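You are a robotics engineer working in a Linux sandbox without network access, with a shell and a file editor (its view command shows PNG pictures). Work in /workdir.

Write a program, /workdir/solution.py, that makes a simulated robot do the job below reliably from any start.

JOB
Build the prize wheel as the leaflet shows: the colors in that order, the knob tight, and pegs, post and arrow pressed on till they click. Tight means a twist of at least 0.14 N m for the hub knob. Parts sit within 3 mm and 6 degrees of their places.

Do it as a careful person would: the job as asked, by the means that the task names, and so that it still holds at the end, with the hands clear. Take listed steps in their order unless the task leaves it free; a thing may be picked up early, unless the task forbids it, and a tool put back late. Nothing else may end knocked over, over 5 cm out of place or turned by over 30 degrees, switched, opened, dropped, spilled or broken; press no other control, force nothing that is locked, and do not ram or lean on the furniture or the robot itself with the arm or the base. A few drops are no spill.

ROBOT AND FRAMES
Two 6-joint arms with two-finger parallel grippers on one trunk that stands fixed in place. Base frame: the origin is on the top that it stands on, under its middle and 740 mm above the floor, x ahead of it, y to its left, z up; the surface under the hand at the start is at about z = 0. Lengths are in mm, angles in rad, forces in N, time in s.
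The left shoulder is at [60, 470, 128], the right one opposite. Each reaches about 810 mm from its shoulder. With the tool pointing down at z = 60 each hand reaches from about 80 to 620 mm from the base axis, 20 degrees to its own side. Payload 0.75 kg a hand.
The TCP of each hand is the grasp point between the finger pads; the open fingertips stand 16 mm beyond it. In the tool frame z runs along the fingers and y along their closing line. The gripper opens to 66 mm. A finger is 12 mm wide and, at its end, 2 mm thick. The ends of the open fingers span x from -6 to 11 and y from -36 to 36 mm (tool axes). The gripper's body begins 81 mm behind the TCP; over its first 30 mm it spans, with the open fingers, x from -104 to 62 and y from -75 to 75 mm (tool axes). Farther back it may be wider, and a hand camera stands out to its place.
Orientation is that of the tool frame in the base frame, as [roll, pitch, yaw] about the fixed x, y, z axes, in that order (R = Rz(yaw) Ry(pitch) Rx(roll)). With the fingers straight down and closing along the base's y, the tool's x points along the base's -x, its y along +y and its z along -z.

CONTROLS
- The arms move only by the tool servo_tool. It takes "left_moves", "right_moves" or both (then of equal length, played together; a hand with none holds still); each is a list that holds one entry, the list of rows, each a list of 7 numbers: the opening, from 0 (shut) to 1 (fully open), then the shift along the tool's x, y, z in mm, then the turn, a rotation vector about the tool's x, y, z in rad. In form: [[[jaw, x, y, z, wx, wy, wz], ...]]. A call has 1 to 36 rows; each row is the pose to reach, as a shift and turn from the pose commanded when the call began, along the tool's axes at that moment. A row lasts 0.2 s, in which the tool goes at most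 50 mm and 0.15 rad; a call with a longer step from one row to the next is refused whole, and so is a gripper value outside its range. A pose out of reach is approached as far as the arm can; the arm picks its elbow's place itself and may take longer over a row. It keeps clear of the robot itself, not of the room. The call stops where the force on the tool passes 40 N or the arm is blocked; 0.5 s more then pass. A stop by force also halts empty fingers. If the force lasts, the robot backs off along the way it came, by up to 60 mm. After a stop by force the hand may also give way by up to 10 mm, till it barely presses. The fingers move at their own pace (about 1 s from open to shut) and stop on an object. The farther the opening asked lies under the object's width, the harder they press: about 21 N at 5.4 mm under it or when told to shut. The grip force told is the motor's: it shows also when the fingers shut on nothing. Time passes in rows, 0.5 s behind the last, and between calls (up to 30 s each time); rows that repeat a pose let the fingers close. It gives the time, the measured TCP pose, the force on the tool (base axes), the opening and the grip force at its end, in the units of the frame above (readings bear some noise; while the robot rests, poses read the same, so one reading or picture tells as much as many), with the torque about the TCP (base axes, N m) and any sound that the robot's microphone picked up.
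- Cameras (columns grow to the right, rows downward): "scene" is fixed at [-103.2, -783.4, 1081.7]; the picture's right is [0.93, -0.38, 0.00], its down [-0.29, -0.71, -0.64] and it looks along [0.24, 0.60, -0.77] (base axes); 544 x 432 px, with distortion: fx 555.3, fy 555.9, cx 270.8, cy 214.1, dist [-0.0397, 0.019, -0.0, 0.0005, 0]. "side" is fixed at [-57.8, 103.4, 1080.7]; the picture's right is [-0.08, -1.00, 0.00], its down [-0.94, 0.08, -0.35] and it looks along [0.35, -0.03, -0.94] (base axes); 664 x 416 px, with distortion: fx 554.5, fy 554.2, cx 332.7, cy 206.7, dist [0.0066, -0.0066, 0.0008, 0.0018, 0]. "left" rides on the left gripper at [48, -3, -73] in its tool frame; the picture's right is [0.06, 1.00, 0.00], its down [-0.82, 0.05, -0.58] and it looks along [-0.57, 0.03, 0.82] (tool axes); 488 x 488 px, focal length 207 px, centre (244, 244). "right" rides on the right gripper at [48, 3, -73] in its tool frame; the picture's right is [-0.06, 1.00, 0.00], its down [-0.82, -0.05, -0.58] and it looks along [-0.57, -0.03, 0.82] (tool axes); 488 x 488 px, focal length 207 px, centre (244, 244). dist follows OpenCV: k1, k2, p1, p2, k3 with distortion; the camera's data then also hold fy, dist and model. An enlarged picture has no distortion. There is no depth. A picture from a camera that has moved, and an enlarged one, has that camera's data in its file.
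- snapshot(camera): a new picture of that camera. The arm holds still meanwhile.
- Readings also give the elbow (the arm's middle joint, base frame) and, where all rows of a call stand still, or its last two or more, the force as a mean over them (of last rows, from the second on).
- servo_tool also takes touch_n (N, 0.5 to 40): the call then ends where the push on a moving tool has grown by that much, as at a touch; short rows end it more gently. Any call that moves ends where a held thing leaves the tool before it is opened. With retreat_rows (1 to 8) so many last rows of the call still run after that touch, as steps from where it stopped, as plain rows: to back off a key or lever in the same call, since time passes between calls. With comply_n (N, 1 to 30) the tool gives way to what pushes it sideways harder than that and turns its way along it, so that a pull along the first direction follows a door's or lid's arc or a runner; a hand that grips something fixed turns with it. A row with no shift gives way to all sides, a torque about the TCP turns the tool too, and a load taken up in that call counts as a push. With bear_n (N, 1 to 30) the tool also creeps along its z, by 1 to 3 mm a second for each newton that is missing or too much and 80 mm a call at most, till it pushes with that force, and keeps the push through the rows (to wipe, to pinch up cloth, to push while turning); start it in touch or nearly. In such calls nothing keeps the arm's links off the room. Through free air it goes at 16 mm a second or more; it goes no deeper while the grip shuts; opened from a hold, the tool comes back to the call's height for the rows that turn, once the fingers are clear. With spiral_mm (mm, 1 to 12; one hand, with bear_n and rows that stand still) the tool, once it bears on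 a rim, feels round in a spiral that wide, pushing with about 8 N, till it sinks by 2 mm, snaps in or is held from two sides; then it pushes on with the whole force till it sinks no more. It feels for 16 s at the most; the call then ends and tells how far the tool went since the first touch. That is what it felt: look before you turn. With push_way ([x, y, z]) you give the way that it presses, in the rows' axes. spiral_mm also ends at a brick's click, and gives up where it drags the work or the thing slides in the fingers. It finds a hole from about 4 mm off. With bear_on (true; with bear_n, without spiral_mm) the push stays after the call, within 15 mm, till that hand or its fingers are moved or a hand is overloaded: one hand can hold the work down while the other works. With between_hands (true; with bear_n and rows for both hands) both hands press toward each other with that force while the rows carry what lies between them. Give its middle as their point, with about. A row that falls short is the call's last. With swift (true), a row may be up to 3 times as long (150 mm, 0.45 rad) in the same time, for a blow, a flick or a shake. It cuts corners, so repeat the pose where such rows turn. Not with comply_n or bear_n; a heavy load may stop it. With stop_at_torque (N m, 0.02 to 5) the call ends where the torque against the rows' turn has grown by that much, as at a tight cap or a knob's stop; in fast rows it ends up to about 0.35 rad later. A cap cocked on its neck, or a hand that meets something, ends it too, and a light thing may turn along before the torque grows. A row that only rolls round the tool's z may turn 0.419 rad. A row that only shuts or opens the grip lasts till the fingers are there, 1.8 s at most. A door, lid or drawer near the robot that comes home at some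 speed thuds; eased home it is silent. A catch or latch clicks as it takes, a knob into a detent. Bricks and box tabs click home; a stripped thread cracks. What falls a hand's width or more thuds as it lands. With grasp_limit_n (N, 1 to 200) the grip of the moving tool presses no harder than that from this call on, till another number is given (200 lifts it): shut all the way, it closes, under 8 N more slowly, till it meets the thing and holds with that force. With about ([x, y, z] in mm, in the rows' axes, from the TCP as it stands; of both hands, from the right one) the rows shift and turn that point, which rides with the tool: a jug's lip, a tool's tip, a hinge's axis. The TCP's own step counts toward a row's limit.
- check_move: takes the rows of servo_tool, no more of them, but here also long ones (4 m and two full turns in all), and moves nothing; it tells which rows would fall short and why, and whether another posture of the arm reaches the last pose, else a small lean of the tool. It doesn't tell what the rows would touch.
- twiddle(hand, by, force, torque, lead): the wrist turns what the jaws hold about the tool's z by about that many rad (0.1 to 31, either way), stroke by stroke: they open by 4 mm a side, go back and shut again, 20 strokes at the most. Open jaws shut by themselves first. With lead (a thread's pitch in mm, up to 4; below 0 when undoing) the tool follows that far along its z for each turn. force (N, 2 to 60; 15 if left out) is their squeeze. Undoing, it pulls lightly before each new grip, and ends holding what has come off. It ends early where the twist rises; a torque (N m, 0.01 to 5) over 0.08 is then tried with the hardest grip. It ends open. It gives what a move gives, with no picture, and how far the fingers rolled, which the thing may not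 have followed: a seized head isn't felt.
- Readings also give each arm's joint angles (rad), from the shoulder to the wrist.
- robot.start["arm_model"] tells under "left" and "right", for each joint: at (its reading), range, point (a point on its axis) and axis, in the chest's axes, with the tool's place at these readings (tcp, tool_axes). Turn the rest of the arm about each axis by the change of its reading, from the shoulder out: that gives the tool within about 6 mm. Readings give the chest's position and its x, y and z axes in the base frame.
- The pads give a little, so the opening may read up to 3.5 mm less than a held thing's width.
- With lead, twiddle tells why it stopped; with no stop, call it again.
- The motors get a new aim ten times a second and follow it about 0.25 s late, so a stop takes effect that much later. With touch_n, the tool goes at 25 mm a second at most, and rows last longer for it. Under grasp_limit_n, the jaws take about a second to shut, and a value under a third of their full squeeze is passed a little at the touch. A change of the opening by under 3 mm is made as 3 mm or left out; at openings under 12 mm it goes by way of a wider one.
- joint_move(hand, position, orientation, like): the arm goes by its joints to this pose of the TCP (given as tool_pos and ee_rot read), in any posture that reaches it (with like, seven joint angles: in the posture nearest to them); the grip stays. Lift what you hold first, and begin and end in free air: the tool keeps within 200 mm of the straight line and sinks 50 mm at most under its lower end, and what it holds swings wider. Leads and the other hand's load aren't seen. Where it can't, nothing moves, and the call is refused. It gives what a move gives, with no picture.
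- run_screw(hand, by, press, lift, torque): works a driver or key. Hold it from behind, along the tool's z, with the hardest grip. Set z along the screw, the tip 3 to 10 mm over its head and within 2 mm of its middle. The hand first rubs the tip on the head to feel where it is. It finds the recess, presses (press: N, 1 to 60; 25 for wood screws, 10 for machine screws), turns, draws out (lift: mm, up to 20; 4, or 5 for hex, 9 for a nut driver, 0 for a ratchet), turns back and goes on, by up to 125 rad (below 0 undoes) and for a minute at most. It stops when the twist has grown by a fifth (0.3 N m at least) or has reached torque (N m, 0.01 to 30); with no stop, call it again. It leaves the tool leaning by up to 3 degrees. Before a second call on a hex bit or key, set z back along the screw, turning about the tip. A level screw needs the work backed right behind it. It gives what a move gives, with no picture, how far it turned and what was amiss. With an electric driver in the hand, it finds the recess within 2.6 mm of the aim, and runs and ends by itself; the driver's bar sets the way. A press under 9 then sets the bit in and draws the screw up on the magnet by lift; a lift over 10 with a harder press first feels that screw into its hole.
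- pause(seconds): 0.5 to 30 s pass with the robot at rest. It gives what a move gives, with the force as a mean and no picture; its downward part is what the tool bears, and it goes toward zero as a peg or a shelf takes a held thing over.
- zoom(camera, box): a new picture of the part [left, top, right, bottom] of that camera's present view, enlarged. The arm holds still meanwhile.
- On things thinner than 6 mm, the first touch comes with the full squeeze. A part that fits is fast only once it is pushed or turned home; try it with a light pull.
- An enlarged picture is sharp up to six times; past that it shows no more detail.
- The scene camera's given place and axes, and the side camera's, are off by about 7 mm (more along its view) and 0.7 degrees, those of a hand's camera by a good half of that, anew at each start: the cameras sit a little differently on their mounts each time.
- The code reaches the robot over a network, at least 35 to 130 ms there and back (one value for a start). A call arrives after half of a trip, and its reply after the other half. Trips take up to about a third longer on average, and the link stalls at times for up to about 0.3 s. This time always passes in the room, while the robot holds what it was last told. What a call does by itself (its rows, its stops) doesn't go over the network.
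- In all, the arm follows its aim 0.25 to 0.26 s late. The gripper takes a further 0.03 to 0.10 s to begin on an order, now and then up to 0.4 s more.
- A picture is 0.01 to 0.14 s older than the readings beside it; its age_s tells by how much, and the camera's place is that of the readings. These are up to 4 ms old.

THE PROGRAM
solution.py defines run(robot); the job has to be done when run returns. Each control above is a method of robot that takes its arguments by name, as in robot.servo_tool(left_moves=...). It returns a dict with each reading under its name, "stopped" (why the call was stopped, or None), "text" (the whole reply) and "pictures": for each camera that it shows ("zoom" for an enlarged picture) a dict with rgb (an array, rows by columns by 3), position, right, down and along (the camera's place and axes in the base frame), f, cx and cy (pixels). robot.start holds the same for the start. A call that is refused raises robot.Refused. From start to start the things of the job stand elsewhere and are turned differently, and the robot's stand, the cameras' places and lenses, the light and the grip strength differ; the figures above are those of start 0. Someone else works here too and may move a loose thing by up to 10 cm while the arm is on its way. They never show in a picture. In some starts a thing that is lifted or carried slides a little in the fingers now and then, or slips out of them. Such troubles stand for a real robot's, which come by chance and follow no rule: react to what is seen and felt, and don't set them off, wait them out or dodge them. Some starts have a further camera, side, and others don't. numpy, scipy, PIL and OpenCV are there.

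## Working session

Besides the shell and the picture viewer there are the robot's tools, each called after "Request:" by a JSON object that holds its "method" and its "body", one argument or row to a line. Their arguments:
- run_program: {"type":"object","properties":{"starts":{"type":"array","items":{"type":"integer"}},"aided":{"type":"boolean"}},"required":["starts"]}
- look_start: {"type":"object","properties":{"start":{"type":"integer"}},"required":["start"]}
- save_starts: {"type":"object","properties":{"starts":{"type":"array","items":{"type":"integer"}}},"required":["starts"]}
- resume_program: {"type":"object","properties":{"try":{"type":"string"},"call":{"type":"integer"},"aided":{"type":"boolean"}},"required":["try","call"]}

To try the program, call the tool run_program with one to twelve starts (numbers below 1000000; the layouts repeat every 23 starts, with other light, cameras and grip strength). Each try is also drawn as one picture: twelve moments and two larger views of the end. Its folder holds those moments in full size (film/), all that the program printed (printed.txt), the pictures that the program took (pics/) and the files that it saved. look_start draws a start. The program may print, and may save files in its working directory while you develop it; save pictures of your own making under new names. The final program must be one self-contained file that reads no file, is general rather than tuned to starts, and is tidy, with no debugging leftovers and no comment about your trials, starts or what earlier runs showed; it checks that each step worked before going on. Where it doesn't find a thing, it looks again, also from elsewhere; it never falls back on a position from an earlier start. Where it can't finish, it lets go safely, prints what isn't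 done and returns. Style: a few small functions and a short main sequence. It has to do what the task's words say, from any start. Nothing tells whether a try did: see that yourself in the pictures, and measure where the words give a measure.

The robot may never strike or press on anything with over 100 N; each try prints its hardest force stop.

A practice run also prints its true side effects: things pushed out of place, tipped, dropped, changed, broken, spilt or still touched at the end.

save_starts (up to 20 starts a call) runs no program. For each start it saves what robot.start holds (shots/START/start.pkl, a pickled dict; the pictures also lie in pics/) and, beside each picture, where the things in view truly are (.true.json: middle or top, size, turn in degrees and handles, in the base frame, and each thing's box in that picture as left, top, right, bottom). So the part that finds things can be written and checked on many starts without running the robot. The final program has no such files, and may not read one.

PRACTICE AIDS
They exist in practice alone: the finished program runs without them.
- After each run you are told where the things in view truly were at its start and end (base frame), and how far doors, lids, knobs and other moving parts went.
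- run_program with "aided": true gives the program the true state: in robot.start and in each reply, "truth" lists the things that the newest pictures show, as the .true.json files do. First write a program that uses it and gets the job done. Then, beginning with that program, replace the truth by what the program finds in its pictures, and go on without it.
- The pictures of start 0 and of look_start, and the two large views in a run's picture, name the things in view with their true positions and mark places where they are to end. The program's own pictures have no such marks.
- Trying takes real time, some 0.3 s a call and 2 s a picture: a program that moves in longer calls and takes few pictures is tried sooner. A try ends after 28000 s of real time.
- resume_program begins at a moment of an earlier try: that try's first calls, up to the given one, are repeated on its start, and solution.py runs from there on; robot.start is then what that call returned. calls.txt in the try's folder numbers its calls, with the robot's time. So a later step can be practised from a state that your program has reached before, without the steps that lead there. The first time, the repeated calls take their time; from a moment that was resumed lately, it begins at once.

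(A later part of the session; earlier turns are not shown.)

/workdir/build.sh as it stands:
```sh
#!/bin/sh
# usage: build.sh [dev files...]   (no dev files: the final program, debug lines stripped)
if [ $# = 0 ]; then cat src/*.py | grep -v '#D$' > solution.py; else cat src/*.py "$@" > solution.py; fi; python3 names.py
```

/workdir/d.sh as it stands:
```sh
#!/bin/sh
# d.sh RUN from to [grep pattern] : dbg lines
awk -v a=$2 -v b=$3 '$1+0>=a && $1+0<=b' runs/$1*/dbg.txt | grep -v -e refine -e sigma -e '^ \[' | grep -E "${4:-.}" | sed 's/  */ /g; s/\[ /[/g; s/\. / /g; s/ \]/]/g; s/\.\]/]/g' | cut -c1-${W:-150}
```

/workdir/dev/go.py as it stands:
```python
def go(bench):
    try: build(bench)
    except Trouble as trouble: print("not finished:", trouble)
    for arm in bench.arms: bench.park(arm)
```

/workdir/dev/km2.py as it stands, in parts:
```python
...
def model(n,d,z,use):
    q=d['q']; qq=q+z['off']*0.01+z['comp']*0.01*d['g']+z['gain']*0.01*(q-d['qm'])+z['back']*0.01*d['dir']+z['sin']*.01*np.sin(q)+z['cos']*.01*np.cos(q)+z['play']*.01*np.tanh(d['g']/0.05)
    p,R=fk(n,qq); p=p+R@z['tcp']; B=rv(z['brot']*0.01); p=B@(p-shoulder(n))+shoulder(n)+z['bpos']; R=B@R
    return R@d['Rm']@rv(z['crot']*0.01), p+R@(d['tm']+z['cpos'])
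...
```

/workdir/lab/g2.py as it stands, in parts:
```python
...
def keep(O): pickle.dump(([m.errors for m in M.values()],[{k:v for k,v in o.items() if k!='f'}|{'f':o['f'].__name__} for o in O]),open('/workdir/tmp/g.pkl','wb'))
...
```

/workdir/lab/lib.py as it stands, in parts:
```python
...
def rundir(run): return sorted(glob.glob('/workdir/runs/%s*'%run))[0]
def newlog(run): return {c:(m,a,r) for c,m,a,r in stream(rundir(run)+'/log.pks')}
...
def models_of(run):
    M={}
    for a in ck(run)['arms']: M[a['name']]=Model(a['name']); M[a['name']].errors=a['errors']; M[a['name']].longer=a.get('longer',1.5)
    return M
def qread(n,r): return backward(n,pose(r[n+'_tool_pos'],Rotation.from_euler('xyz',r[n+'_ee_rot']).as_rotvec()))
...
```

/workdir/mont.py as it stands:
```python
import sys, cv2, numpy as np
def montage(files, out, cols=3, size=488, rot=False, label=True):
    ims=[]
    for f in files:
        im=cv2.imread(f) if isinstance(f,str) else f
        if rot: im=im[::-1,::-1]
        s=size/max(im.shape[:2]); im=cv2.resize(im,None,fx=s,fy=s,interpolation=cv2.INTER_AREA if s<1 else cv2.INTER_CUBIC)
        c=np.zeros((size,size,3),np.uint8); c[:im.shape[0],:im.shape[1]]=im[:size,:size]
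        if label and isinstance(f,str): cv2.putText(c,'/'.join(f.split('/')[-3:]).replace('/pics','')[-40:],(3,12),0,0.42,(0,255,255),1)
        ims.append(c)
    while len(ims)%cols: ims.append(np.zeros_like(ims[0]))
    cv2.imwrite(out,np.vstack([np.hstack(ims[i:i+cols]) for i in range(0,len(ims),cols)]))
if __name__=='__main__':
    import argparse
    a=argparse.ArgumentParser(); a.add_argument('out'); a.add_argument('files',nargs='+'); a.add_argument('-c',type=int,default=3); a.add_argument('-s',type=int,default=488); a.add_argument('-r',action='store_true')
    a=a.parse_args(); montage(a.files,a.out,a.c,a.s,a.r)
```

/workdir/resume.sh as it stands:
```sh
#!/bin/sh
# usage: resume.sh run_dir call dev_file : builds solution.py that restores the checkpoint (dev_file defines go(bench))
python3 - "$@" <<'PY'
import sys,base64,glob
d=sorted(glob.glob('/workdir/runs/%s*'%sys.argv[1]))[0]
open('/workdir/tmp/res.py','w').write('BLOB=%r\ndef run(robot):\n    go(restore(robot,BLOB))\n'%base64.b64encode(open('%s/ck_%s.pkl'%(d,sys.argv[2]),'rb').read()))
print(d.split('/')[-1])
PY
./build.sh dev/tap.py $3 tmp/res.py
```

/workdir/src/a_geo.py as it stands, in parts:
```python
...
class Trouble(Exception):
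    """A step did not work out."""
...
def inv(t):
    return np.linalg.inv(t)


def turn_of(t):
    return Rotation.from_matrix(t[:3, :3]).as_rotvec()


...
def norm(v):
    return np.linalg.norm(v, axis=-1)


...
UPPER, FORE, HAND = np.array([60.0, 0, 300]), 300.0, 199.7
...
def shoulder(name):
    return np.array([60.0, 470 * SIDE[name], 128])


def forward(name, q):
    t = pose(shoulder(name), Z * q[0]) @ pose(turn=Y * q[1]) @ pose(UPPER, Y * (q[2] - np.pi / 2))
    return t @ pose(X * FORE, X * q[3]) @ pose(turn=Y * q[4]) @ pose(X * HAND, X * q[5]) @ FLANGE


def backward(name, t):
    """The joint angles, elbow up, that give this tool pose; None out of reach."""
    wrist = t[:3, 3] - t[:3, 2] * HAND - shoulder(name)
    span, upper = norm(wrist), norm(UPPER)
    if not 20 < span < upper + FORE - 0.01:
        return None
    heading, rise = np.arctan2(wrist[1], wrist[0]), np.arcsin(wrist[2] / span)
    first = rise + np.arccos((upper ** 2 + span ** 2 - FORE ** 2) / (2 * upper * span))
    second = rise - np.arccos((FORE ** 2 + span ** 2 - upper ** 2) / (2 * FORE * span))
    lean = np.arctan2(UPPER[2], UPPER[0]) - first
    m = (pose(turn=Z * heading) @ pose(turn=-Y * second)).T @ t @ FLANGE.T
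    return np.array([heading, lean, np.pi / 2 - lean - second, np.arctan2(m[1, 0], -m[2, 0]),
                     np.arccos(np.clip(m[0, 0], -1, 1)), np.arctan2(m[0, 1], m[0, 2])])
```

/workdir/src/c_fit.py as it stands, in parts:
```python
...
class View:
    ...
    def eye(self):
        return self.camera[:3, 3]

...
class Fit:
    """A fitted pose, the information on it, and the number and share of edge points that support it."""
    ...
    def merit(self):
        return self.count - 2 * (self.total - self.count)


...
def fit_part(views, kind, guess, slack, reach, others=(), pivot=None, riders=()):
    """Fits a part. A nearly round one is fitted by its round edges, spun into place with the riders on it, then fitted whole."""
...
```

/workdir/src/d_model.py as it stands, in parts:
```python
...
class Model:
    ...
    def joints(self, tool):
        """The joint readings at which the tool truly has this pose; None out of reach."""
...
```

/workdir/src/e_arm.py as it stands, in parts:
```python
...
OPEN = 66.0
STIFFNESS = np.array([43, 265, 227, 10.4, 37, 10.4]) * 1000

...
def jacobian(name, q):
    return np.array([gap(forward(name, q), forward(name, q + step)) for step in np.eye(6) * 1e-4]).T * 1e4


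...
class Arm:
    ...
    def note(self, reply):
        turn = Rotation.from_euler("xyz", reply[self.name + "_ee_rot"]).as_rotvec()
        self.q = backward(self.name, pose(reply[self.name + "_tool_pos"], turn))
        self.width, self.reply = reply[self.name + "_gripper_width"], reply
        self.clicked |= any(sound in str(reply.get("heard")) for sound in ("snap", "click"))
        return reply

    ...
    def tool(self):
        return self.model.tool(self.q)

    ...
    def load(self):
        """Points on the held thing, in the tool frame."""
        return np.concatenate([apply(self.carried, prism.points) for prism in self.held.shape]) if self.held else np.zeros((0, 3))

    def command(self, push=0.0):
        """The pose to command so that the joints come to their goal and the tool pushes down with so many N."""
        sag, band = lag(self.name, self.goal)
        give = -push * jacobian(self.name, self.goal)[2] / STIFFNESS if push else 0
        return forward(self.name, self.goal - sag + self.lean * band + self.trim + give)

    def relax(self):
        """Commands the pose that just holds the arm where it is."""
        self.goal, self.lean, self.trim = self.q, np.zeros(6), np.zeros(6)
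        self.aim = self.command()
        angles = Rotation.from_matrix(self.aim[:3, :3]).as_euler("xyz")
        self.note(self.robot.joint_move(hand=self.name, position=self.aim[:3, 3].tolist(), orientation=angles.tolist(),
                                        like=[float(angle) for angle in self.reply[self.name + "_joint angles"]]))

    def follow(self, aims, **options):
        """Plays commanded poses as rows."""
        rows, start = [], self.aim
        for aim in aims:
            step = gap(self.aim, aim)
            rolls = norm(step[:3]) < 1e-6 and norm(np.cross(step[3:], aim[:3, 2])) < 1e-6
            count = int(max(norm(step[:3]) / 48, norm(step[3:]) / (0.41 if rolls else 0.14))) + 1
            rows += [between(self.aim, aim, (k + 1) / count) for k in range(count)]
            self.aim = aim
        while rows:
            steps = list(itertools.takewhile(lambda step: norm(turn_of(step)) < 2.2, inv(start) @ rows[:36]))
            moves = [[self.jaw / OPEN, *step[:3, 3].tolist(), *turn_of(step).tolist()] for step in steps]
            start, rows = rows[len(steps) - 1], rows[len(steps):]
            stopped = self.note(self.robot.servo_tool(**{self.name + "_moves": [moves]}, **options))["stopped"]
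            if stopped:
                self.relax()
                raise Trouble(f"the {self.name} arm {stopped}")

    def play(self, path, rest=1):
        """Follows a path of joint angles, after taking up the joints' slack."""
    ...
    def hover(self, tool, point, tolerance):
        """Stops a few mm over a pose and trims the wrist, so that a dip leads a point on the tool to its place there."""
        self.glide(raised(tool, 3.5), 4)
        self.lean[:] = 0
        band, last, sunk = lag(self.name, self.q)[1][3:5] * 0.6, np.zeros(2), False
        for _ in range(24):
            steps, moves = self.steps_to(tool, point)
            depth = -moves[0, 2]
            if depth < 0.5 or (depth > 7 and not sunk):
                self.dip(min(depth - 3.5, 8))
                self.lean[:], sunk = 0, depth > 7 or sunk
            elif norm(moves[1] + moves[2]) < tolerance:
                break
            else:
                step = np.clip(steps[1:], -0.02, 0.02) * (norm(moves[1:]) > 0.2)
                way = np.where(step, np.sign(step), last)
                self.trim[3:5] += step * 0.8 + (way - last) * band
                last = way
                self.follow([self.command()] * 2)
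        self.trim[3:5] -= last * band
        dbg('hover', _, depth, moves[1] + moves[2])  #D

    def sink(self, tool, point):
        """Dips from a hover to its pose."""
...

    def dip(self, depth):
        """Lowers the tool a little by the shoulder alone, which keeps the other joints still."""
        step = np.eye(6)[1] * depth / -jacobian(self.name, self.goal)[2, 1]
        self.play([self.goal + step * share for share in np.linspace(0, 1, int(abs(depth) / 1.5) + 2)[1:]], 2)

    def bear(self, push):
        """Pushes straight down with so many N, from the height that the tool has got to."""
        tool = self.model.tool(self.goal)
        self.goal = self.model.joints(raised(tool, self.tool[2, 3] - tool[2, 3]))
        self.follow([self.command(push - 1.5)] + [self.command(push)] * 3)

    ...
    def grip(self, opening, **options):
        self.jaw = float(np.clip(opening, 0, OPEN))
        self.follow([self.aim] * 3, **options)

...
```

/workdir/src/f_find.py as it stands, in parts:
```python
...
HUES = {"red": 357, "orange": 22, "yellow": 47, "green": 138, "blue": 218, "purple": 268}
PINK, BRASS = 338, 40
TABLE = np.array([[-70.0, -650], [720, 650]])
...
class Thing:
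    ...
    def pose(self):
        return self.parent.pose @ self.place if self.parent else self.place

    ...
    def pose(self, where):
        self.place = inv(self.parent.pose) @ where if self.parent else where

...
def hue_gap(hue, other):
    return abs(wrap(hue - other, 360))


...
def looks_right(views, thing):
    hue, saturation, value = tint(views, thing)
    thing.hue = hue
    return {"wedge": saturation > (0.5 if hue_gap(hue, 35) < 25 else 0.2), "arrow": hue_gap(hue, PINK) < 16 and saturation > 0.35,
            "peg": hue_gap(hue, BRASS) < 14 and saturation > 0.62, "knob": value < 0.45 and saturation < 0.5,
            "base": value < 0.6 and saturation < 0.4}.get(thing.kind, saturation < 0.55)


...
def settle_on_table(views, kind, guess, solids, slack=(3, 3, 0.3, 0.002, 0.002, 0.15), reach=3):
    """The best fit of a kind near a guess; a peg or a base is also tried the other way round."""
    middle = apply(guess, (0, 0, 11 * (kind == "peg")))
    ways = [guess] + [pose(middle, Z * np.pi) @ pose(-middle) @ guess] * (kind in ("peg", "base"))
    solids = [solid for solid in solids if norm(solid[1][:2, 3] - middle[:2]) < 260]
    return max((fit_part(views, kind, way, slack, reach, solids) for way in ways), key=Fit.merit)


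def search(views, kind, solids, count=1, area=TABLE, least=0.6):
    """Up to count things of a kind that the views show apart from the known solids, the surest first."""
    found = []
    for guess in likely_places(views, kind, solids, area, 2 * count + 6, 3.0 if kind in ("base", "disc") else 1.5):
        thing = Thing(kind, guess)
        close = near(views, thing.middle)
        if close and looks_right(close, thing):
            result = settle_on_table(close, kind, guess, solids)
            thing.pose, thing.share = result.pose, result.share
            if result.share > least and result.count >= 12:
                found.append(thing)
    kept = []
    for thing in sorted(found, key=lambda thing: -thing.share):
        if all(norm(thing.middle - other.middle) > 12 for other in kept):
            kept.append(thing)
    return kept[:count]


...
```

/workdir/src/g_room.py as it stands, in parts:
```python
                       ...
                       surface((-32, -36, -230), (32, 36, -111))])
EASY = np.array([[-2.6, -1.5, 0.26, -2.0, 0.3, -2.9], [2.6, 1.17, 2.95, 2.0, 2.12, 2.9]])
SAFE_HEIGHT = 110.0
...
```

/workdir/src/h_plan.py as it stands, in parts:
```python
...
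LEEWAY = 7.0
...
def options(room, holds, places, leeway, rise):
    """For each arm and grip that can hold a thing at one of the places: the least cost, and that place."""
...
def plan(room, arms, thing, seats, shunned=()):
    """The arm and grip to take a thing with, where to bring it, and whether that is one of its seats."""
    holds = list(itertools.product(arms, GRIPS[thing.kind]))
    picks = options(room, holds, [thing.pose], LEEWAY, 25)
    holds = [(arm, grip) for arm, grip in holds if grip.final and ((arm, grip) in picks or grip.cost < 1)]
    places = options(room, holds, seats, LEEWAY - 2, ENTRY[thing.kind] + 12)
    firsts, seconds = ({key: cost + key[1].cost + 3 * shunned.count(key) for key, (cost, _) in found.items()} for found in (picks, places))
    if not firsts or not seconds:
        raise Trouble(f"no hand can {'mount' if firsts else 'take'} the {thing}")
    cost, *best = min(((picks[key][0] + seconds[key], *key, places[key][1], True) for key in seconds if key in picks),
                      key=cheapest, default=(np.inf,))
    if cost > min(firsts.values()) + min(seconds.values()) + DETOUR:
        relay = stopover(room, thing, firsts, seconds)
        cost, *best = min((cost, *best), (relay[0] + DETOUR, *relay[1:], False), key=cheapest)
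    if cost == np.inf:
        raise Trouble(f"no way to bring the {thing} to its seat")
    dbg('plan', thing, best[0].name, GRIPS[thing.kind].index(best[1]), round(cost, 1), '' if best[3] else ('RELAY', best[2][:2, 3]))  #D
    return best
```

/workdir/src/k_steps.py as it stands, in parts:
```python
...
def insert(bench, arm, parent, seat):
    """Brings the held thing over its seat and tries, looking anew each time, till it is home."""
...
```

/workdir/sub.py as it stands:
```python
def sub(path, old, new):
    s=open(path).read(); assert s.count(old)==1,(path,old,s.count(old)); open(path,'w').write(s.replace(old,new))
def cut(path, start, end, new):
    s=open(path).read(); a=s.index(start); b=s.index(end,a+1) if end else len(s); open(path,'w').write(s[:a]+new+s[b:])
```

```bash
cd /workdir; ls runs | tail -12; ls lab dev; ls runs/030_start1 | head -40; cat lab/lib.py; cat lab/show.py; cat lab/tr3.py; cat sub.py
```

```text
022_start0
023_start0
024_start0
025_start0
026_start0
027_start0
028_start0
029_start0
029_start5
030_start1
030_start3
031_start0
dev:
an.py
ba.py
ba2.py
base.py
e1.py
e10.py
e11.py
e12.py
e13.py
e14.py
e15.py
e16.py
e17.py
e18.py
e19.py
e2.py
e20.py
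e21.py
e22.py
e3.py
e4.py
e5.py
e9.py
edge.py
go.py
km.py
km2.py
tap.py

lab:
body.py
c1.py
c2.py
c3.py
c4.py
d1.py
fing.py
fing2.py
g1.py
g2.py
g3.py
g4.py
g5.py
g6.py
g7.py
g8.py
keep.py
keep2.py
kn.py
kn2.py
lag.py
leaf.py
lib.py
p1.py
p2.py
refit.py
s1.py
show.py
sp.py
sp2.py
sp3.py
st2.py
st3.py
st4.py
stiff.py
tr2.py
tr3.py
trace.py
v1.py
calls.txt
ck_108.pkl
ck_136.pkl
ck_173.pkl
ck_315.pkl
ck_361.pkl
ck_390.pkl
ck_419.pkl
ck_447.pkl
ck_494.pkl
ck_530.pkl
ck_576.pkl
ck_612.pkl
ck_740.pkl
ck_744.pkl
ck_748.pkl
ck_752.pkl
ck_756.pkl
ck_760.pkl
ck_764.pkl
dbg.txt
film
film.png
fits.pks
log.pks
pics
printed.txt
solution.py
"""offline helpers: loads src as one namespace"""
import sys, glob, pickle, os
sys.path.insert(0,'/workdir')
for _f in sorted(glob.glob('/workdir/src/*.py')):
    exec(compile(open(_f).read(),_f,'exec'),globals())
from mont import montage
np.set_printoptions(precision=3, suppress=True, linewidth=200)
def draw(view, items, scale=2, crop=None, col=(0,0,255)):
    im=cv2.resize(np.ascontiguousarray(view.rgb[...,::-1]),None,fx=scale,fy=scale,interpolation=cv2.INTER_CUBIC)
    P=[]
    for shape,where,*o in items:
        p,_=visible_edges(view,shape,where,*o)
        if not len(p): continue
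        px=view.pixel(apply(where,p))*scale; P.append(px)
        for u in px: cv2.circle(im,tuple(np.int32((u-0.5)*16)),14,col,-1,cv2.LINE_AA,4)
    if crop and P:
        P=np.concatenate(P); c=(P.min(0)+P.max(0))/2; h=(P.max(0)-P.min(0)).max()/2+crop
        im=cv2.getRectSubPix(im,(int(2*h),int(2*h)),tuple(c))
    return im
def runlog(run):
    return pickle.load(open(glob.glob('/workdir/runs/%s*/log.pkl'%run)[0],'rb'))
def views_of(log):
    out=[]; last=log[0][2]
    for k,(m,a,r) in enumerate(log):
        if m in('snapshot','zoom'):
            n=a['camera']; v=View(r['pictures']['zoom' if m=='zoom' else n],n,last[n+'_gripper_width']); v.call=k; v.zoom=m=='zoom'; v.truth=r.get('truth')
            out.append(v)
        elif 'left_tool_pos' in r: last=r
    return out
def bgr(v): return np.ascontiguousarray(v.rgb[...,::-1])
def dbg(*a): print('   ',*a)
def stream(path):
    with open(path,'rb') as f:
        while True:
            try: yield pickle.load(f)
            except EOFError: return
def rundir(run): return sorted(glob.glob('/workdir/runs/%s*'%run))[0]
def newlog(run): return {c:(m,a,r) for c,m,a,r in stream(rundir(run)+'/log.pks')}
def pic(r): return r['pictures'].get('zoom') or list(r['pictures'].values())[0]
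def fitviews(run,calls=None,kind=None):
    log=newlog(run)
    for d in stream(rundir(run)+'/fits.pks'):
        if (calls is None or d['call'] in calls) and kind in (None,d['kind']) and log[d['call']][0] in('zoom','snapshot'):
            m,a,r=log[d['call']]; v=View(pic(r),a['camera'],d['width']); v.camera=d['camera']; v.free=np.unpackbits(d['free'])[:v.free.size].reshape(v.free.shape)
            d['others']=[(SHAPES[k],w) for k,w in d['others'] if k]; yield v,d
def ck(run,call=None):
    fs=sorted(glob.glob(rundir(run)+'/ck_*.pkl'),key=lambda f:int(f.split('_')[-1][:-4]))
    return pickle.load(open(fs[0] if call is None else rundir(run)+'/ck_%d.pkl'%call,'rb'))
def models_of(run):
    M={}
    for a in ck(run)['arms']: M[a['name']]=Model(a['name']); M[a['name']].errors=a['errors']; M[a['name']].longer=a.get('longer',1.5)
    return M
def qread(n,r): return backward(n,pose(r[n+'_tool_pos'],Rotation.from_euler('xyz',r[n+'_ee_rot']).as_rotvec()))
def offline(run,call):
    st=ck(run,call); b=Bench.__new__(Bench); b.colours,b.leaflet,b.views=st['colours'],(leaflet_steps(424),st['leaflet']),[]
    b.things=[Thing(t['kind'],t['place']) for t in st['things']]; b.arms=[]
    for t,d in zip(b.things,st['things']): vars(t).update(d); t.parent=None if d['parent'] is None else b.things[d['parent']]
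    for d in st['arms']:
        a=Arm.__new__(Arm); vars(a).update(d); a.model=Model(a.name); a.model.errors=d['errors']; a.model.longer=d.get('longer',1.5); a.held=None if d['held'] is None else b.things[d['held']]; b.arms.append(a)
    return b
"""show.py run call call ... : pictures with the fitted edges"""
from lib import *
run=sys.argv[1]; calls=[int(c) for c in sys.argv[2:] if c.isdigit()]; log=newlog(run); F={}
if os.path.exists(rundir(run)+'/fits.pks'):
    for v,d in fitviews(run,calls): F.setdefault(d['call'],[]).append((v,d))
ims=[]
for c in calls:
    if c in F and '-n' not in sys.argv:
        v=F[c][0][0]; im=draw(v,[(SHAPES[d['kind']],d['pose'],d['others']) for _,d in F[c]],1.0 if len(calls)>4 else 1.5); m=cv2.resize(v.free,im.shape[1::-1])==0; im[m]=im[m]*0.7+np.array([60,0,0])
    else: im=np.ascontiguousarray(pic(log[c][2])['rgb'][...,::-1])
    cv2.putText(im,str(c),(4,16),0,0.6,(0,255,255),2); ims.append(im)
n=len(ims); montage(ims,'/workdir/tmp/a.png',min(n,3) if n!=4 else 2,488 if n>4 or n==3 else 600)
from lib import *
run,n,a,b=sys.argv[1],sys.argv[2],int(sys.argv[3]),int(sys.argv[4]); log=newlog(run); M=models_of(os.environ.get('CAL',run)); q0=None; what=sys.argv[5:]; aim=None
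for c in range(1,b+1):
    if c not in log: continue
    m,arg,r=log[c]
    if m=='joint_move' and arg['hand']==n: aim=pose(arg['position'],Rotation.from_euler('xyz',arg['orientation']).as_rotvec())
    if m=='servo_tool' and n+'_moves' in arg and aim is not None: row=arg[n+'_moves'][0][-1]; aim=aim@pose(row[1:4],row[4:])
    if n+'_force' in r and c>=a:
        q=qread(n,r); T=r.get('truth',[]); T=T['things'] if isinstance(T,dict) else T
        if q0 is None: q0=q; print('q',q,'Jz',jacobian(n,q)[2].round(0),'z',M[n].tool(q)[:3,2])
        print(c,apply(M[n].tool(q),TIPS).round(1),((q-q0)*1000).round(0),'lag',((backward(n,aim)-q)*1000).round(0) if aim is not None else '',r[n+'_force'],r[n+'_gripper_width'],*[(t['centre'],t['yaw'],t['tilt']) for t in T if any(w in t['name'] for w in what) and t['centre'][2]>30])
def sub(path, old, new):
    s=open(path).read(); assert s.count(old)==1,(path,old,s.count(old)); open(path,'w').write(s.replace(old,new))
def cut(path, start, end, new):
    s=open(path).read(); a=s.index(start); b=s.index(end,a+1) if end else len(s); open(path,'w').write(s[:a]+new+s[b:])
```

View /workdir/start0/pics/000_side.png

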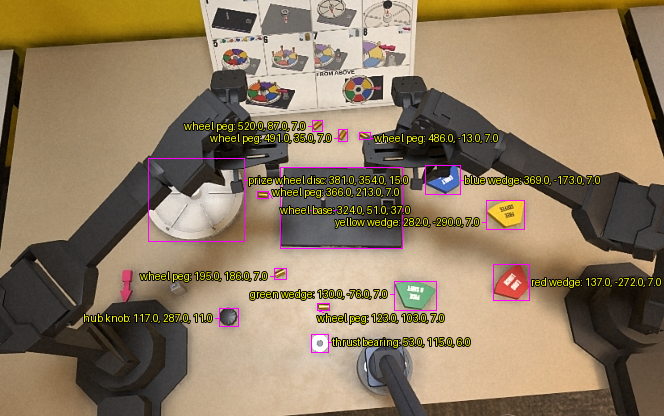

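```bash
cd /workdir; cp -r src bak/src_031; grep TEXT runs/030_start3/dbg.txt | head -5 | cut -c1-400; cat dev/e22.py; cat lab/keep2.py | head -30; python3 - <<'E'
import sys; sys.path.insert(0,'lab')
from lib import *
log=newlog('031')
for c,(m,a,r) in log.items():
    if m=='check_move': print(c,r['text'][:600], [k for k in r]); break
log=newlog('030_start3')
for c,(m,a,r) in log.items():
    if 'reach' in r.get('text','') : print(c,r['text'][:1200], [k for k in r]); break
E
```

```text
def run(robot):
    arm=Arm(robot,'right'); out=[]
    for heading in (0.6,1.4):
      for yaw in (0,1.57,3.0,-1.57):
        for tilt in (0,0.3,0.6,-0.3):
            line=[]
            for z in (0,60):
                Ts=[flat(*shoulder('right')[:2],heading)@pose((r,0,z),Y*tilt)@flat(0,0,yaw)@DOWN@pose(-TIPS) for r in range(290,80,-10)]
                q=backward('right',Ts[0]); arm.play(joint_line('right',arm.goal,backward('right',raised(Ts[0],150-z)),40)) if z==0 else 0
                rows=[[1.0,*t[:3,3].tolist(),*turn_of(t).tolist()] for t in inv(arm.aim)@np.array(Ts)]
                r=robot.check_move(right_moves=[rows]); out.append((heading,yaw,tilt,z,Ts,r['text']))
    pickle.dump(out,open('keep.pkl','wb')); print(out[0][-1][:600])
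from lib import *
import re
D=pickle.load(open(rundir('031')+'/keep.pkl','rb'))
R=[]
for h,yaw,tilt,z,Ts,text in D:
    m=re.search(r'short: row (\d+)',text); first=int(m.group(1))-1 if m else 21
    R.append((first,[apply(T,BODY)-shoulder('right')*(1,1,0) for T in Ts]))
l=newlog('030_start3'); T=forward('right',qread('right',l[384][2])); P=apply(T,BODY)-shoulder('right')*(1,1,0); r=norm(P[:,:2])
print('fail case',[(zz,r[P[:,2]<zz].min().round()) for zz in (150,170,190,210,240,300)])
for zz in (90,110,130,150,170,190,210,240,300):
    ok=[]; 
    for first,Ps in R:
        P=np.concatenate(Ps[:first]); m=P[:,2]<zz
        if m.any(): ok.append(norm(P[m,:2]).min())
    print(zz,np.percentile(ok,[0,10,25,50]).round())
res=[]
for r2 in (80,85,90,95):
  for h2 in (150,170,190,210):
    for r3 in (50,60,70,80):
        ex=[]
        for first,Ps in R:
            hit=lambda P:(lambda r:((r<r2+8)&(P[:,2]<h2+4)).any() or (r<r3+8).any())(norm(P[:,:2]))
            mine=next((k for k,P in enumerate(Ps) if hit(P)),21); ex.append(first-mine)
        ex=np.array(ex); res.append((np.sum(-ex[ex<0])*4+np.sum(ex[ex>0]),r2,h2,r3,ex.min(),(ex<0).sum(),ex.mean().round(1)))
for x in sorted(res)[:6]: print(*x)Traceback (most recent call last):
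  File "<stdin>", line 3, in <module>
  File "/workdir/lab/lib.py", line 38, in newlog
    def newlog(run): return {c:(m,a,r) for c,m,a,r in stream(rundir(run)+'/log.pks')}
                                                      ~~~~~~^^^^^^^^^^^^^^^^^^^^^^^^
  File "/workdir/lab/lib.py", line 33, in stream
    with open(path,'rb') as f:
         ~~~~^^^^^^^^^^^
FileNotFoundError: [Errno 2] No such file or directory: '/workdir/runs/031_start0/log.pks'
```

```bash
cd /workdir; python3 - <<'E'
import sys; sys.path.insert(0,'lab')
from lib import *
D=pickle.load(open(rundir('031')+'/keep.pkl','rb'))
seen=set()
for d in D:
    k=d[-1][:25]
    if k not in seen and len(seen)<3: seen.add(k); print(repr(d[-1][:700]))
log=newlog('030_start3')
for c,(m,a,r) in log.items():
    if 'reach' in r.get('text','') : print(c,r['text'][:1200], [k for k in r]); break
E
cd lab; python3 keep2.py
```

```text
"right hand would fall short: row 18, 19, 20, 21 (row 18: the arm would meet the robot's body; short by 10.0 mm and 0.0 rad; no clear posture reaches the last pose from here)"
384 clock: 795.9
left_tool_pos: [282.6, 430.1, 243.5]
left_ee_rot: [3.131, -0.03, -3.133]
left_force: [1.8, -0.4, 0.4]
left_moment: [0.02, 0.0, 0.05]
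left_gripper_width: 41.8
left_grip_force: 0.1
left_joint angles: [0.182, -0.417, 0.0, 1.932, -0.005, 1.658, 0.188]
left_elbow: [-6.0, 482.1, 426.0]
right_tool_pos: [162.6, -364.5, 98.4]
right_ee_rot: [-3.112, -0.473, 2.943]
right_force: [0.8, -1.1, 6.2]
right_moment: [-0.17, 0.25, 0.02]
right_gripper_width: 58.1
right_grip_force: 0.0
right_joint angles: [0.45, -0.337, 0.0, 2.449, 0.257, 1.438, 0.553]
right_elbow: [20.9, -489.0, 430.8]
right hand out of reach, approached as far as the arm can: row 6 (row 6: the arm would meet the robot's body; short by 9.0 mm and 0.0 rad)
right joints allow a turn about the tool's z of: [2.443, -0.175]
chest position: [-0.0, 0.1, 128.1]
chest axes: [[1.0, 0.0, 0.0], [0.0, 1.0, 0.0], [0.0, 0.0, 1.0]] ['stopped', 'text', 'clock', 'left_tool_pos', 'left_ee_rot', 'left_force', 'left_moment', 'left_gripper_width', 'left_grip_force', 'left_joint angles', 'left_elbow', 'right_tool_pos', 'right_ee_rot', 'right_force', 'right_moment', 'right_gripper_width', 'right_grip_force', 'right_joint angles', 'right_elbow', 'right hand out of reach, approached as far as the arm can', "right joints allow a turn about the tool's z of", 'chest position', 'chest axes', 'truth', 'pictures']
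fail case [(150, np.float64(185.0)), (170, np.float64(128.0)), (190, np.float64(108.0)), (210, np.float64(108.0)), (240, np.float64(108.0)), (300, np.float64(108.0))]
90 [ 65.  88. 106. 155.]
110 [ 61.  71.  94. 110.]
130 [ 30.  43.  90. 110.]
150 [  6.  45.  73. 104.]
170 [ 6. 30. 70. 94.]
190 [ 6. 30. 66. 90.]
210 [ 6. 30. 66. 85.]
240 [ 6. 24. 66. 85.]
300 [ 6. 24. 66. 84.]
281 95 190 50 -3 13 2.6
281 95 190 60 -3 13 2.6
281 95 190 70 -3 13 2.6
283 95 210 50 -3 13 2.6
283 95 210 60 -3 13 2.6
283 95 210 70 -3 13 2.6
```

```bash
cd /workdir; python3 - <<'E'
import sys; sys.path.insert(0,'lab')
from lib import *
import collections
for run in ('023','029_start0','029_start5','030_start1','030_start3'):
    C=collections.Counter()
    log=newlog(run)
    for c,(m,a,r) in log.items():
        for l in r.get('text','').split('\n'):
            if l and not l.split(':')[0] in ('clock','left_tool_pos','left_ee_rot','left_force','left_moment','left_gripper_width','left_grip_force','left_joint angles','left_elbow','right_tool_pos','right_ee_rot','right_force','right_moment','right_gripper_width','right_grip_force','right_joint angles','right_elbow','chest position','chest axes','truth'):
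                C[(m,l[:60] if 'reach' in l or 'stop' in l or 'heard' in l else l[:22])]+=1
    print(run,len(log)); 
    for k,v in C.most_common(14): print('   ',v,k)
E
```

```text
023 161
    127 ('servo_tool', 'left joints allow a tu')
    47 ('servo_tool', 'right_mean force: [-0.')
    24 ('servo_tool', 'right_mean force: [0.0')
    18 ('servo_tool', 'right joints allow a t')
    10 ('servo_tool', 'right_mean force: [0.1')
    7 ('servo_tool', 'right_mean force: [0.2')
    4 ('servo_tool', 'left_mean force: [-0.1')
    4 ('snapshot', 'taken')
    3 ('servo_tool', 'left_mean force: [-1.9')
    3 ('servo_tool', 'left_mean force: [-0.8')
    2 ('servo_tool', 'left_mean force: [3.75')
    2 ('servo_tool', 'left_mean force: [-2.3')
    2 ('servo_tool', 'left_mean force: [1.41')
    2 ('servo_tool', 'left_mean force: [-2.0')
029_start0 192
    94 ('servo_tool', 'left joints allow a tu')
    44 ('snapshot', 'taken')
    31 ('servo_tool', 'right joints allow a t')
    3 ('zoom', '1.02 times; it has an ')
    2 ('zoom', '5.95 times; it has an ')
    2 ('servo_tool', 'left_mean force: [-0.5')
    2 ('zoom', '3.97 times; it has an ')
    2 ('servo_tool', 'right_mean force: [0.6')
    2 ('servo_tool', 'right_mean force: [0.4')
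    1 ('servo_tool', 'left_mean force: [-1.5')
    1 ('servo_tool', 'right_mean force: [1.9')
    1 ('servo_tool', 'left_mean force: [-1.2')
    1 ('servo_tool', 'right_mean force: [-3.')
    1 ('servo_tool', 'left_mean force: [-0.8')
029_start5 170
    74 ('servo_tool', 'left joints allow a tu')
    43 ('servo_tool', 'right joints allow a t')
    25 ('snapshot', 'taken')
    23 ('servo_tool', 'stops so far: 1, the hardest at 40 N')
    6 ('servo_tool', 'right_mean force: [-0.')
    3 ('servo_tool', 'right_mean force: [0.8')
    3 ('servo_tool', 'right_mean force: [-3.')
    3 ('zoom', '5.95 times; it has an ')
    3 ('servo_tool', 'right_mean force: [-2.')
    3 ('zoom', '1.02 times; it has an ')
    3 ('servo_tool', 'right_mean force: [1.5')
    2 ('zoom', '1.03 times; it has an ')
    2 ('zoom', '2.37 times; it has an ')
    2 ('servo_tool', 'right_mean force: [2.9')
030_start1 770
    410 ('servo_tool', 'left joints allow a tu')
    162 ('servo_tool', 'right joints allow a t')
    98 ('snapshot', 'taken')
    41 ('servo_tool', 'right_mean force: [-0.')
    21 ('servo_tool', 'right_mean force: [0.0')
    17 ('servo_tool', 'right_mean force: [0.1')
    17 ('servo_tool', 'right_mean force: [0.2')
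    12 ('zoom', '5.95 times; it has an ')
    9 ('servo_tool', 'right_mean force: [0.3')
    7 ('servo_tool', 'right_mean force: [0.7')
    6 ('servo_tool', 'right_mean force: [-1.')
    5 ('servo_tool', 'left_mean force: [-0.0')
    5 ('zoom', '1.02 times; it has an ')
    5 ('servo_tool', 'right_mean force: [0.6')
030_start3 554
    242 ('servo_tool', 'left joints allow a tu')
    202 ('servo_tool', 'right joints allow a t')
    62 ('snapshot', 'taken')
    48 ('servo_tool', 'right_mean force: [-0.')
    24 ('servo_tool', 'right_mean force: [0.1')
    15 ('servo_tool', 'right_mean force: [0.2')
    9 ('servo_tool', 'right_mean force: [0.4')
    9 ('servo_tool', 'right_mean force: [0.0')
    7 ('servo_tool', 'right_mean force: [0.3')
    7 ('servo_tool', 'right_mean force: [0.9')
    6 ('servo_tool', 'right_mean force: [0.5')
    6 ('servo_tool', 'right hand out of reach, approached as far as the arm can: r')
    5 ('servo_tool', 'left_mean force: [-0.7')
    5 ('zoom', '1.02 times; it has an ')
```

```bash
cd /workdir; python3 - <<'E'
from sub import *
sub('src/e_arm.py','STIFFNESS = np.array([43, 265, 227, 10.4, 37, 10.4]) * 1000','STIFFNESS = np.array([43, 265, 300, 70, 70, 10.4]) * 1000')
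sub('src/e_arm.py','''            stopped = self.note(self.robot.servo_tool(**{self.name + "_moves": [moves]}, **options))["stopped"]
            if stopped:
                self.relax()
                raise Trouble(f"the {self.name} arm {stopped}")
''','''            reply = self.note(self.robot.servo_tool(**{self.name + "_moves": [moves]}, **options))
            if reply["stopped"] or "out of reach" in reply["text"]:
                self.relax()
                raise Trouble(f"the {self.name} arm {reply['stopped'] or 'fell short'}")
''')
sub('src/e_arm.py','''            moves = [[self.jaw / OPEN, *step[:3, 3].tolist(), *turn_of(step).tolist()] for step in steps]
''','')
sub('src/e_arm.py','''self.robot.servo_tool(**{self.name + "_moves": [moves]}, **options))''','''self.robot.servo_tool(**self.moves(steps), **options))''')
sub('src/e_arm.py','''    def follow(self, aims, **options):''','''    def moves(self, steps):
        return {self.name + "_moves": [[[self.jaw / OPEN, *step[:3, 3].tolist(), *turn_of(step).tolist()] for step in steps]]}

    def is_allowed(self, tool):
        """Whether the robot lets the hand come to a pose; near the arm's own foot it may not."""
        inward = (shoulder(self.name) - tool[:3, 3]) * (1, 1, 0)
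        if norm(inward) > 260:
            return True
        q = self.model.joints(pose(inward / norm(inward) * 5 - Z * 5) @ tool)
        steps = [inv(self.aim) @ forward(self.name, q) for q in np.linspace(self.goal, q, 17)[1:]]
        return "16" not in self.robot.check_move(**self.moves(steps))["text"].partition("fall short")[2].partition("(")[0]

    def follow(self, aims, **options):''')
cut('src/e_arm.py','''        tool = self.model.tool(self.goal)
        self.goal = self.model.joints(raised''','''        self.follow([self.command(push - 1.5)]''','''        self.goal = self.goal + self.dip_step(self.model.tool(self.goal)[2, 3] - self.tool[2, 3])
''')
cut('src/e_arm.py','''    def dip(self, depth):''','''        self.play([self.goal + step * share''','''    def dip_step(self, depth):
        return np.eye(6)[1] * depth / -jacobian(self.name, self.goal)[2, 1]

    def dip(self, depth):
        """Lowers the tool a little by the shoulder alone, which keeps the other joints still."""
        step = self.dip_step(depth)
''')
sub('src/e_arm.py','''                self.follow([self.command()] * 2)
        self.trim[3:5] -= last * band
''','''                self.follow([self.command()] * 2)
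        self.trim[3:5] -= last * band
        if depth > 12:
            raise Trouble(f"the {self.name} hand does not get down")
''')
sub('src/h_plan.py','''    picks = options(room, holds, [thing.pose], LEEWAY, 25)
''','''    picks = options(room, holds, [thing.pose], LEEWAY, 25)
    picks = {(arm, grip): picks[arm, grip] for arm, grip in picks if arm.is_allowed(thing.pose @ grip.tool)}
''')
sub('src/f_find.py','''    return max((fit_part(views, kind, way, slack, reach, solids) for way in ways), key=Fit.merit)''',
'''    return max((fit_part(views, kind, way, slack, reach, solids) for way in ways), key=lambda result: result.share)''')
sub('src/f_find.py','''    return max((fit_part(views, kind, way, slack, reach, solids) for way in ways), key=lambda result: result.share)''',
'''    results = [fit_part(views, kind, way, slack, reach, solids) for way in ways]
    return max(results, key=lambda result: result.share if kind == "peg" else result.merit())''')
sub('src/f_find.py','''"arrow": hue_gap(hue, PINK) < 16 and saturation > 0.35''','''"arrow": hue_gap(hue, PINK) < 24 and saturation > 0.3''')
sub('src/f_find.py','PINK, BRASS = 338, 40','PINK, BRASS = 343, 40')
sub('src/f_find.py','saturation > 0.62, "knob"','saturation > 0.5, "knob"')
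sub('src/f_find.py','2 * count + 6,','2 * count + 14,')
E
grep -A0 'bearing(' runs/030_start1/dbg.txt runs/030_start3/dbg.txt | cut -c1-600; ./d.sh 030_start1 531 612 'plan|hold|push|TROU|exam|heard'
```

```text
runs/030_start1/dbg.txt: 108 base(345,30)0.00 disc(381,335)0.94 red wedge(101,-328)0.99 green wedge(85,-123)0.97 blue wedge(435,-167)0.95 yellow wedge(344,-346)0.93 orange wedge(310,-173)0.89 purple wedge(563,-236)0.87 knob(232,369)1.00 bearing(60,272)0.82 peg(195,109)0.97 peg(233,239)0.95 peg(162,-128)0.90 peg(281,198)0.89 peg(501,25)0.86 post(180,336)0.87 arrow(384,507)0.98 peg(155,234)0.85 []
--
runs/030_start3/dbg.txt: 148 base(363,-26)0.00 disc(398,247)0.91 purple wedge(57,-176)0.97 green wedge(142,-359)0.95 blue wedge(433,-246)0.94 yellow wedge(324,-226)0.92 orange wedge(380,-366)0.90 red wedge(319,-485)0.89 arrow(28,142)0.83 knob(226,59)0.94 bearing(333,405)0.93 peg(122,-89)0.95 peg(152,19)0.92 peg(96,-37)0.89 peg(169,-225)0.87 peg(294,-318)0.82 peg(225,0)0.81 post(209,211)0.95 []
 533 examine peg 142 0.99 [1.11 -0.15 -0.31 0 0 0.01]
 536 examine peg 162 0.99 [-0.08 -0.04 0.19 0 0 -0]
 544 hold peg 113 0.99 [0.6 0.39 -0.4 -0 0 0.01] 11.9
 546 hold peg 113 0.99 [0.03 -0.02 -0.04 -0 0 -0] 11.9
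 550 plan peg left 5 1.3 
 552 examine peg 91 1.0 [1.09 1.87 -0.19 0 0 0.01]
 555 examine peg 108 1.0 [-0.34 0.45 0.31 0 -0 -0]
 561 hold peg 69 1.0 [-0.03 0.12 0.95 -0 -0.03 -0] 11.5
 566 hold peg 69 1.0 [0.23 -0.07 -0.48 -0 0.01 -0.01] 11.5
 571 push 3 [0.77 2.59 3.17] [3.0, -7.1, 8.8]
 572 TEXT servo_tool heard: snap
 572 push 6 [0.61 4.81 -1.63] [5.4, 0.4, 11.1]
 576 plan peg left 5 1.6 
 578 examine peg 129 0.93 [11.15 19.36 -0.02 0 0 -3.12]
 578 plan peg left 5 1.5 
 581 examine peg 137 1.0 [-10.69 -19.11 -0.48 0 0 -3.14]
 581 plan peg left 10 1.9 
 584 examine peg 88 0.97 [-0.39 0.5 0.14 -0 0 -0]
 587 examine peg 106 1.0 [-0.19 0.37 0.26 0 -0 0]
 593 hold peg 67 1.0 [-0.17 -0 -0.13 -0 0.01 -0.01] 11.9
 598 hold peg 67 1.0 [0.31 -0.03 -0.62 0 0.01 0.01] 11.9
 607 push 3 [1.16 -2.54 5.48] [-4.9, -2.0, 7.4]
 608 push 6 [0.87 -4.09 1.9] [-3.0, -5.1, 12.7]
 609 push 9 [0.2 -4.48 0.3] [-6.4, -5.8, 19.3]
 610 push 12 [-4.11 -5.94 -7.32] [1.2, -10.9, 20.8]
 612 TROUBLE the left arm stopped in row 4 (left hand): the held thing left the tool; the commanded pose is now the measured one
```

```bash
cd /workdir; ./resume.sh 030_start1 530 dev/go.py
```

```text
030_start1
```

Request:
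{"method": "resume_program", "body": {
  "try": "030_start1",
  "call": 530,
  "aided": true
}}

```text
start 1: the program crashed; ended at 1443 s after 180 calls; force stops 0; side effects: none; picture: runs/032_start1/film.png
truly, at the start (base frame, mm): wheel base middle [345.0, 32.0, 37.0], turned -91.0 degrees; thrust bearing middle [57.0, 272.0, 6.0], turned -15.0 degrees; prize wheel disc middle [378.0, 338.0, 15.0], turned 83.0 degrees; red wedge middle [105.0, -328.0, 7.0], turned -76.0 degrees; blue wedge middle [436.0, -163.0, 7.0], turned -22.0 degrees; yellow wedge middle [347.0, -343.0, 7.0], turned 12.0 degrees; purple wedge middle [564.0, -231.0, 7.0], turned -43.0 degrees; orange wedge middle [312.0, -171.0, 7.0], turned 165.0 degrees; green wedge middle [87.0, -124.0, 7.0], turned 174.0 degrees; wheel peg middle [500.0, 29.0, 7.0], turned -65.0 degrees; wheel peg middle [196.0, 110.0, 7.0], turned -6.0 degrees; wheel peg middle [231.0, 241.0, 7.0], turned 60.0 degrees; wheel peg middle [152.0, 235.0, 7.0], turned 144.0 degrees; wheel peg middle [280.0, 199.0, 7.0], turned -10.0 degrees; wheel peg middle [165.0, -128.0, 7.0], turned -9.0 degrees; hub knob middle [229.0, 371.0, 11.0], turned -89.0 degrees
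truly, at the end (base frame, mm): wheel base middle [345.0, 32.0, 37.0], turned -91.0 degrees; thrust bearing middle [345.0, 70.0, 24.0], turned 21.0 degrees; prize wheel disc middle [345.0, 70.0, 45.0], turned 26.0 degrees; red wedge middle [285.0, 75.0, 44.0], turned -94.0 degrees; blue wedge middle [312.0, 21.0, 44.0], turned -34.0 degrees; yellow wedge middle [371.0, 17.0, 44.0], turned 26.0 degrees; purple wedge middle [405.0, 66.0, 44.0], turned 86.0 degrees; orange wedge middle [379.0, 120.0, 44.0], turned 146.0 degrees; green wedge middle [319.0, 124.0, 44.0], turned -154.0 degrees; wheel peg middle [500.0, 29.0, 7.0], turned -65.0 degrees; wheel peg middle [261.0, 29.0, 53.0], turned -169.0 degrees; wheel peg middle [352.0, 164.0, 53.0], turned 61.0 degrees; wheel peg middle [152.0, 235.0, 7.0], turned 144.0 degrees; wheel peg middle [339.0, -23.0, 53.0], turned -49.0 degrees; wheel peg middle [423.0, 18.0, 53.0], turned -65.0 degrees; hub knob middle [345.0, 70.0, 72.0], turned -76.0 degrees
Traceback (most recent call last):
  File "solution.py", line 1686, in run
    go(restore(robot,BLOB))
    ~~^^^^^^^^^^^^^^^^^^^^^
  File "solution.py", line 1681, in go
    try: build(bench)
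         ~~~~~^^^^^^^
  File "solution.py", line 1622, in build
    mount(bench, thing)
    ~~~~~^^^^^^^^^^^^^^
  File "solution.py", line 1605, in mount
    try_to_mount(bench, thing, shunned)
    ~~~~~~~~~~~~^^^^^^^^^^^^^^^^^^^^^^^
  File "solution.py", line 1585, in try_to_mount
    arm, target, final = take(bench, thing, [parent.pose @ seat for seat in seats], shunned)
                         ~~~~^^^^^^^^^^^^^^^^^^^^^^^^^^^^^^^^^^^^^^^^^^^^^^^^^^^^^^^^^^^^^^^
  File "solution.py", line 1378, in take
    there = examine(bench, arm, thing)
  File "solution.py", line 1303, in examine
    view = arm.look(thing.middle, extent(thing.kind)[1] + 20)
  File "solution.py", line 671, in look
    view.place(self.model)
    ~~~~~~~~~~^^^^^^^^^^^^
  File "solution.py", line 279, in place
    tool = model.tool(self.q)
  File "solution.py", line 417, in tool
    q = q + self.errors[:6] + np.r_[0, self.errors[6:8] * (q[1:3] - (0.4, 1.0)), 0, 0, 0]
        ~~^~~~~~~~~~~~~~~~~
TypeError: unsupported operand type(s) for +: 'NoneType' and 'float'
```

```bash
cd /workdir; ./d.sh 032 531 800 'plan|hold|push|TROU|exam|heard|RETRY|hover|TEXT'; cd lab; python3 - <<'E'
from lib import *
log=newlog('032')
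for c in sorted(log)[-4:]:
    m,a,r=log[c]
    if 'left_tool_pos' in r: print(c,m,qread('left',r),r['left_joint angles'],qread('right',r),r['right_joint angles'])
print(models_of('030_start1')['left'].errors)
E
```

```text
 533 examine peg 140 0.97 [0.99 -0.12 -0.2 0 0 0.01]
 536 examine peg 163 0.99 [0.56 0.08 0.16 0 -0 -0]
 537 hover 0 3.82 [0.47 -0.42 -0.02]
 541 hold peg 111 0.99 [0.8 0.14 -0.17 -0.01 0 0] 11.9
 543 hold peg 109 0.97 [-0.03 0.01 0.08 -0.01 -0 -0] 11.9
 547 plan peg left 5 1.3 
 549 examine peg 91 1.0 [-0 1.3 -0.16 0 0 0]
 552 examine peg 108 1.0 [-0.14 0 0.36 -0 -0 -0]
 554 hover 1 1.72 [0.34 0.36 -0.26]
 559 hold peg 70 1.0 [0.49 0.06 0.76 -0 -0.01 -0] 11.5
 564 hold peg 64 0.94 [0.26 -0.1 -1.57 -0 -0.05 -0] 11.5
 572 hover 6 3.52 [-0.04 0.08 0]
 574 push 3 [-0.49 0.07 5.91] [-2.8, 17.1, 4.4]
 575 push 6 [-0.56 0.36 3.91] [-0.8, 3.0, 7.5]
 576 push 9 [-0.51 0.49 3.01] [-1.2, 4.3, 10.3]
 577 push 12 [-0.52 0.41 2.3] [-0.3, 0.9, 13.7]
 578 TEXT servo_tool heard: snap
 578 push 15 [-0.82 0.17 -1.33] [1.0, -7.0, 16.3]
 582 plan peg left 5 1.6 
 584 examine peg 88 0.97 [-0.07 0.86 -0.28 0 -0 0.02]
 587 examine peg 108 1.0 [-0.11 0.05 0.06 0 0 -0]
 589 hover 1 4.84 [0.23 -0.26 0.08]
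 593 hold peg 67 1.0 [-0.2 -0.04 -0.26 0 -0.01 -0.01] 11.9
 598 hold peg 66 1.0 [0.13 -0.02 -0.39 0 -0 0] 11.9
 603 hover 3 3.97 [0.36 -0.03 -0.22]
 605 push 3 [-0.21 0.08 6.86] [-0.6, 0.8, 4.7]
 606 push 6 [-0.3 0.4 5.63] [0.1, 0.5, 7.2]
 607 push 9 [0 -0.01 3.61] [-0.3, -0.6, 8.3]
 608 push 12 [-0.12 0.28 1.69] [-1.2, 0.8, 14.1]
 609 TEXT servo_tool heard: snap
 609 push 15 [0.47 -0.79 -1.85] [1.7, -1.5, 14.1]
 613 plan peg right 35 1.9 
 618 examine peg 101 1.0 [-0.26 -0.51 -0.44 0 0 -0.07]
 621 examine peg 98 0.99 [-0.58 -0.18 0.81 0 0 -0]
 623 hover 1 3.56 [-0.05 0.27 0.09]
 627 hold peg 32 1.0 [-0.46 -0.21 -1.48 -0 -0.01 0.02] 11.9
 632 hold peg 32 1.0 [0.48 0.01 -0.61 -0 0.02 -0] 11.9
 640 hover 6 1.44 [-0.11 0.15 0.2]
 642 push 3 [-0.67 -0.1 7.19] [-12.2, -8.5, 2.8]
 643 push 6 [-0.74 -0.05 3.91] [-3.0, -3.5, 6.6]
 644 push 9 [-0.46 -0.15 1.73] [8.8, 5.3, 12.8]
 645 TEXT servo_tool heard: snap
 645 push 12 [-0.81 0.55 -1.69] [-5.0, -4.0, 11.3]
 649 plan peg left 55 5.5 ('RELAY', array([200.5 , -9.53]))
 653 examine peg 94 1.0 [0.24 0.22 -0.05 0 -0 -0.05]
 656 examine peg 108 1.0 [-0.58 0.19 0.16 -0 -0 0]
 657 hover 0 5.56 [0.47 0.02 0]
 661 hold peg 39 1.0 [-0.46 0 -0.06 0.01 0.01 -0.01] 11.9
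 664 hold peg 39 1.0 [-0.12 0.04 0.25 0 0 0] 11.9
 668 plan peg right 10 1.8 
 671 examine peg 94 1.0 [-0.2 -1.92 -0.2 -0 -0 -0]
 674 examine peg 109 1.0 [-0.53 -0.51 0.51 0 0 -0]
 680 hover 5 5.13 [-0.09 -0.42 0.17]
 684 hold peg 77 0.99 [1.64 -0.16 -0.4 -0 -0.02 -0.01] 11.5
 688 hold peg 78 1.0 [-0.04 -0.02 0.1 -0.01 -0.01 -0] 11.5
 698 hover 8 1.84 [0.25 -0.12 -0.3]
 700 push 3 [-0.17 0.29 6.21] [-1.9, -1.0, 5.0]
 701 push 6 [0.28 0.46 3.74] [-6.0, -5.3, 8.4]
 702 push 9 [0.44 0.43 2.63] [4.9, 3.2, 10.7]
 703 TEXT servo_tool heard: snap
 703 push 12 [0.52 1.14 -1.25] [6.6, 7.9, 11.5]
 707 plan peg left 25 5.8 ('RELAY', array([245.5 , 219.53]))
708 servo_tool [-0.181 -0.433  1.958  0.003  1.631 -0.168] [0.18, -0.431, 0.0, 1.957, -0.002, 1.632, 0.168] [ 0.192 -0.421  1.939  0.016  1.597  0.179] [0.19, -0.419, 0.0, 1.936, 0.017, 1.599, 0.176]
709 servo_tool [-0.744  1.024  0.26  -0.127  1.603  0.461] [0.744, 1.025, 0.0, 0.26, 0.126, 1.602, -0.461] [ 0.189 -0.423  1.941  0.016  1.597  0.176] [0.188, -0.421, 0.0, 1.939, 0.016, 1.599, 0.176]
[-0.007  0.006 -0.006 -0.005 -0.018 -0.02  -0.001  0.001 -0.162  1.986  1.088 -0.002 -0.002 -0.     5.388 -3.922 -5.422 -0.002  0.008 -0.   ]
```

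```bash
cd /workdir; python3 - <<'E'
from sub import *
sub('src/a_geo.py','''    if not 20 < span < upper + FORE - 0.01:
        return None
    heading, rise = np.arctan2(wrist[1], wrist[0]), np.arcsin(wrist[2] / span)
''','''    if not 20 < span < upper + FORE + 2:
        return None
    heading, rise, span = np.arctan2(wrist[1], wrist[0]), np.arcsin(wrist[2] / span), min(span, upper + FORE - 0.01)
''')
sub('src/g_room.py','[-2.6, -1.5, 0.26,','[-2.6, -1.5, 0.36,')
E
ls runs/032_start1 | grep ck_; ./resume.sh 032 706 dev/go.py
```

```text
ck_582.pkl
ck_613.pkl
ck_649.pkl
ck_707.pklTraceback (most recent call last):
  File "<stdin>", line 3, in <module>
FileNotFoundError: [Errno 2] No such file or directory: '/workdir/runs/032_start1/ck_706.pkl'
```

```bash
cd /workdir; ./resume.sh 032 707 dev/go.py; tail -5 runs/032_start1/calls.txt | cut -c1-150
```

```text
032_start1
706 1425.0 s servo_tool
707 1425.1 s zoom
708 1436.5 s servo_tool
709 1442.3 s servo_tool
710 1442.4 s zoom
```

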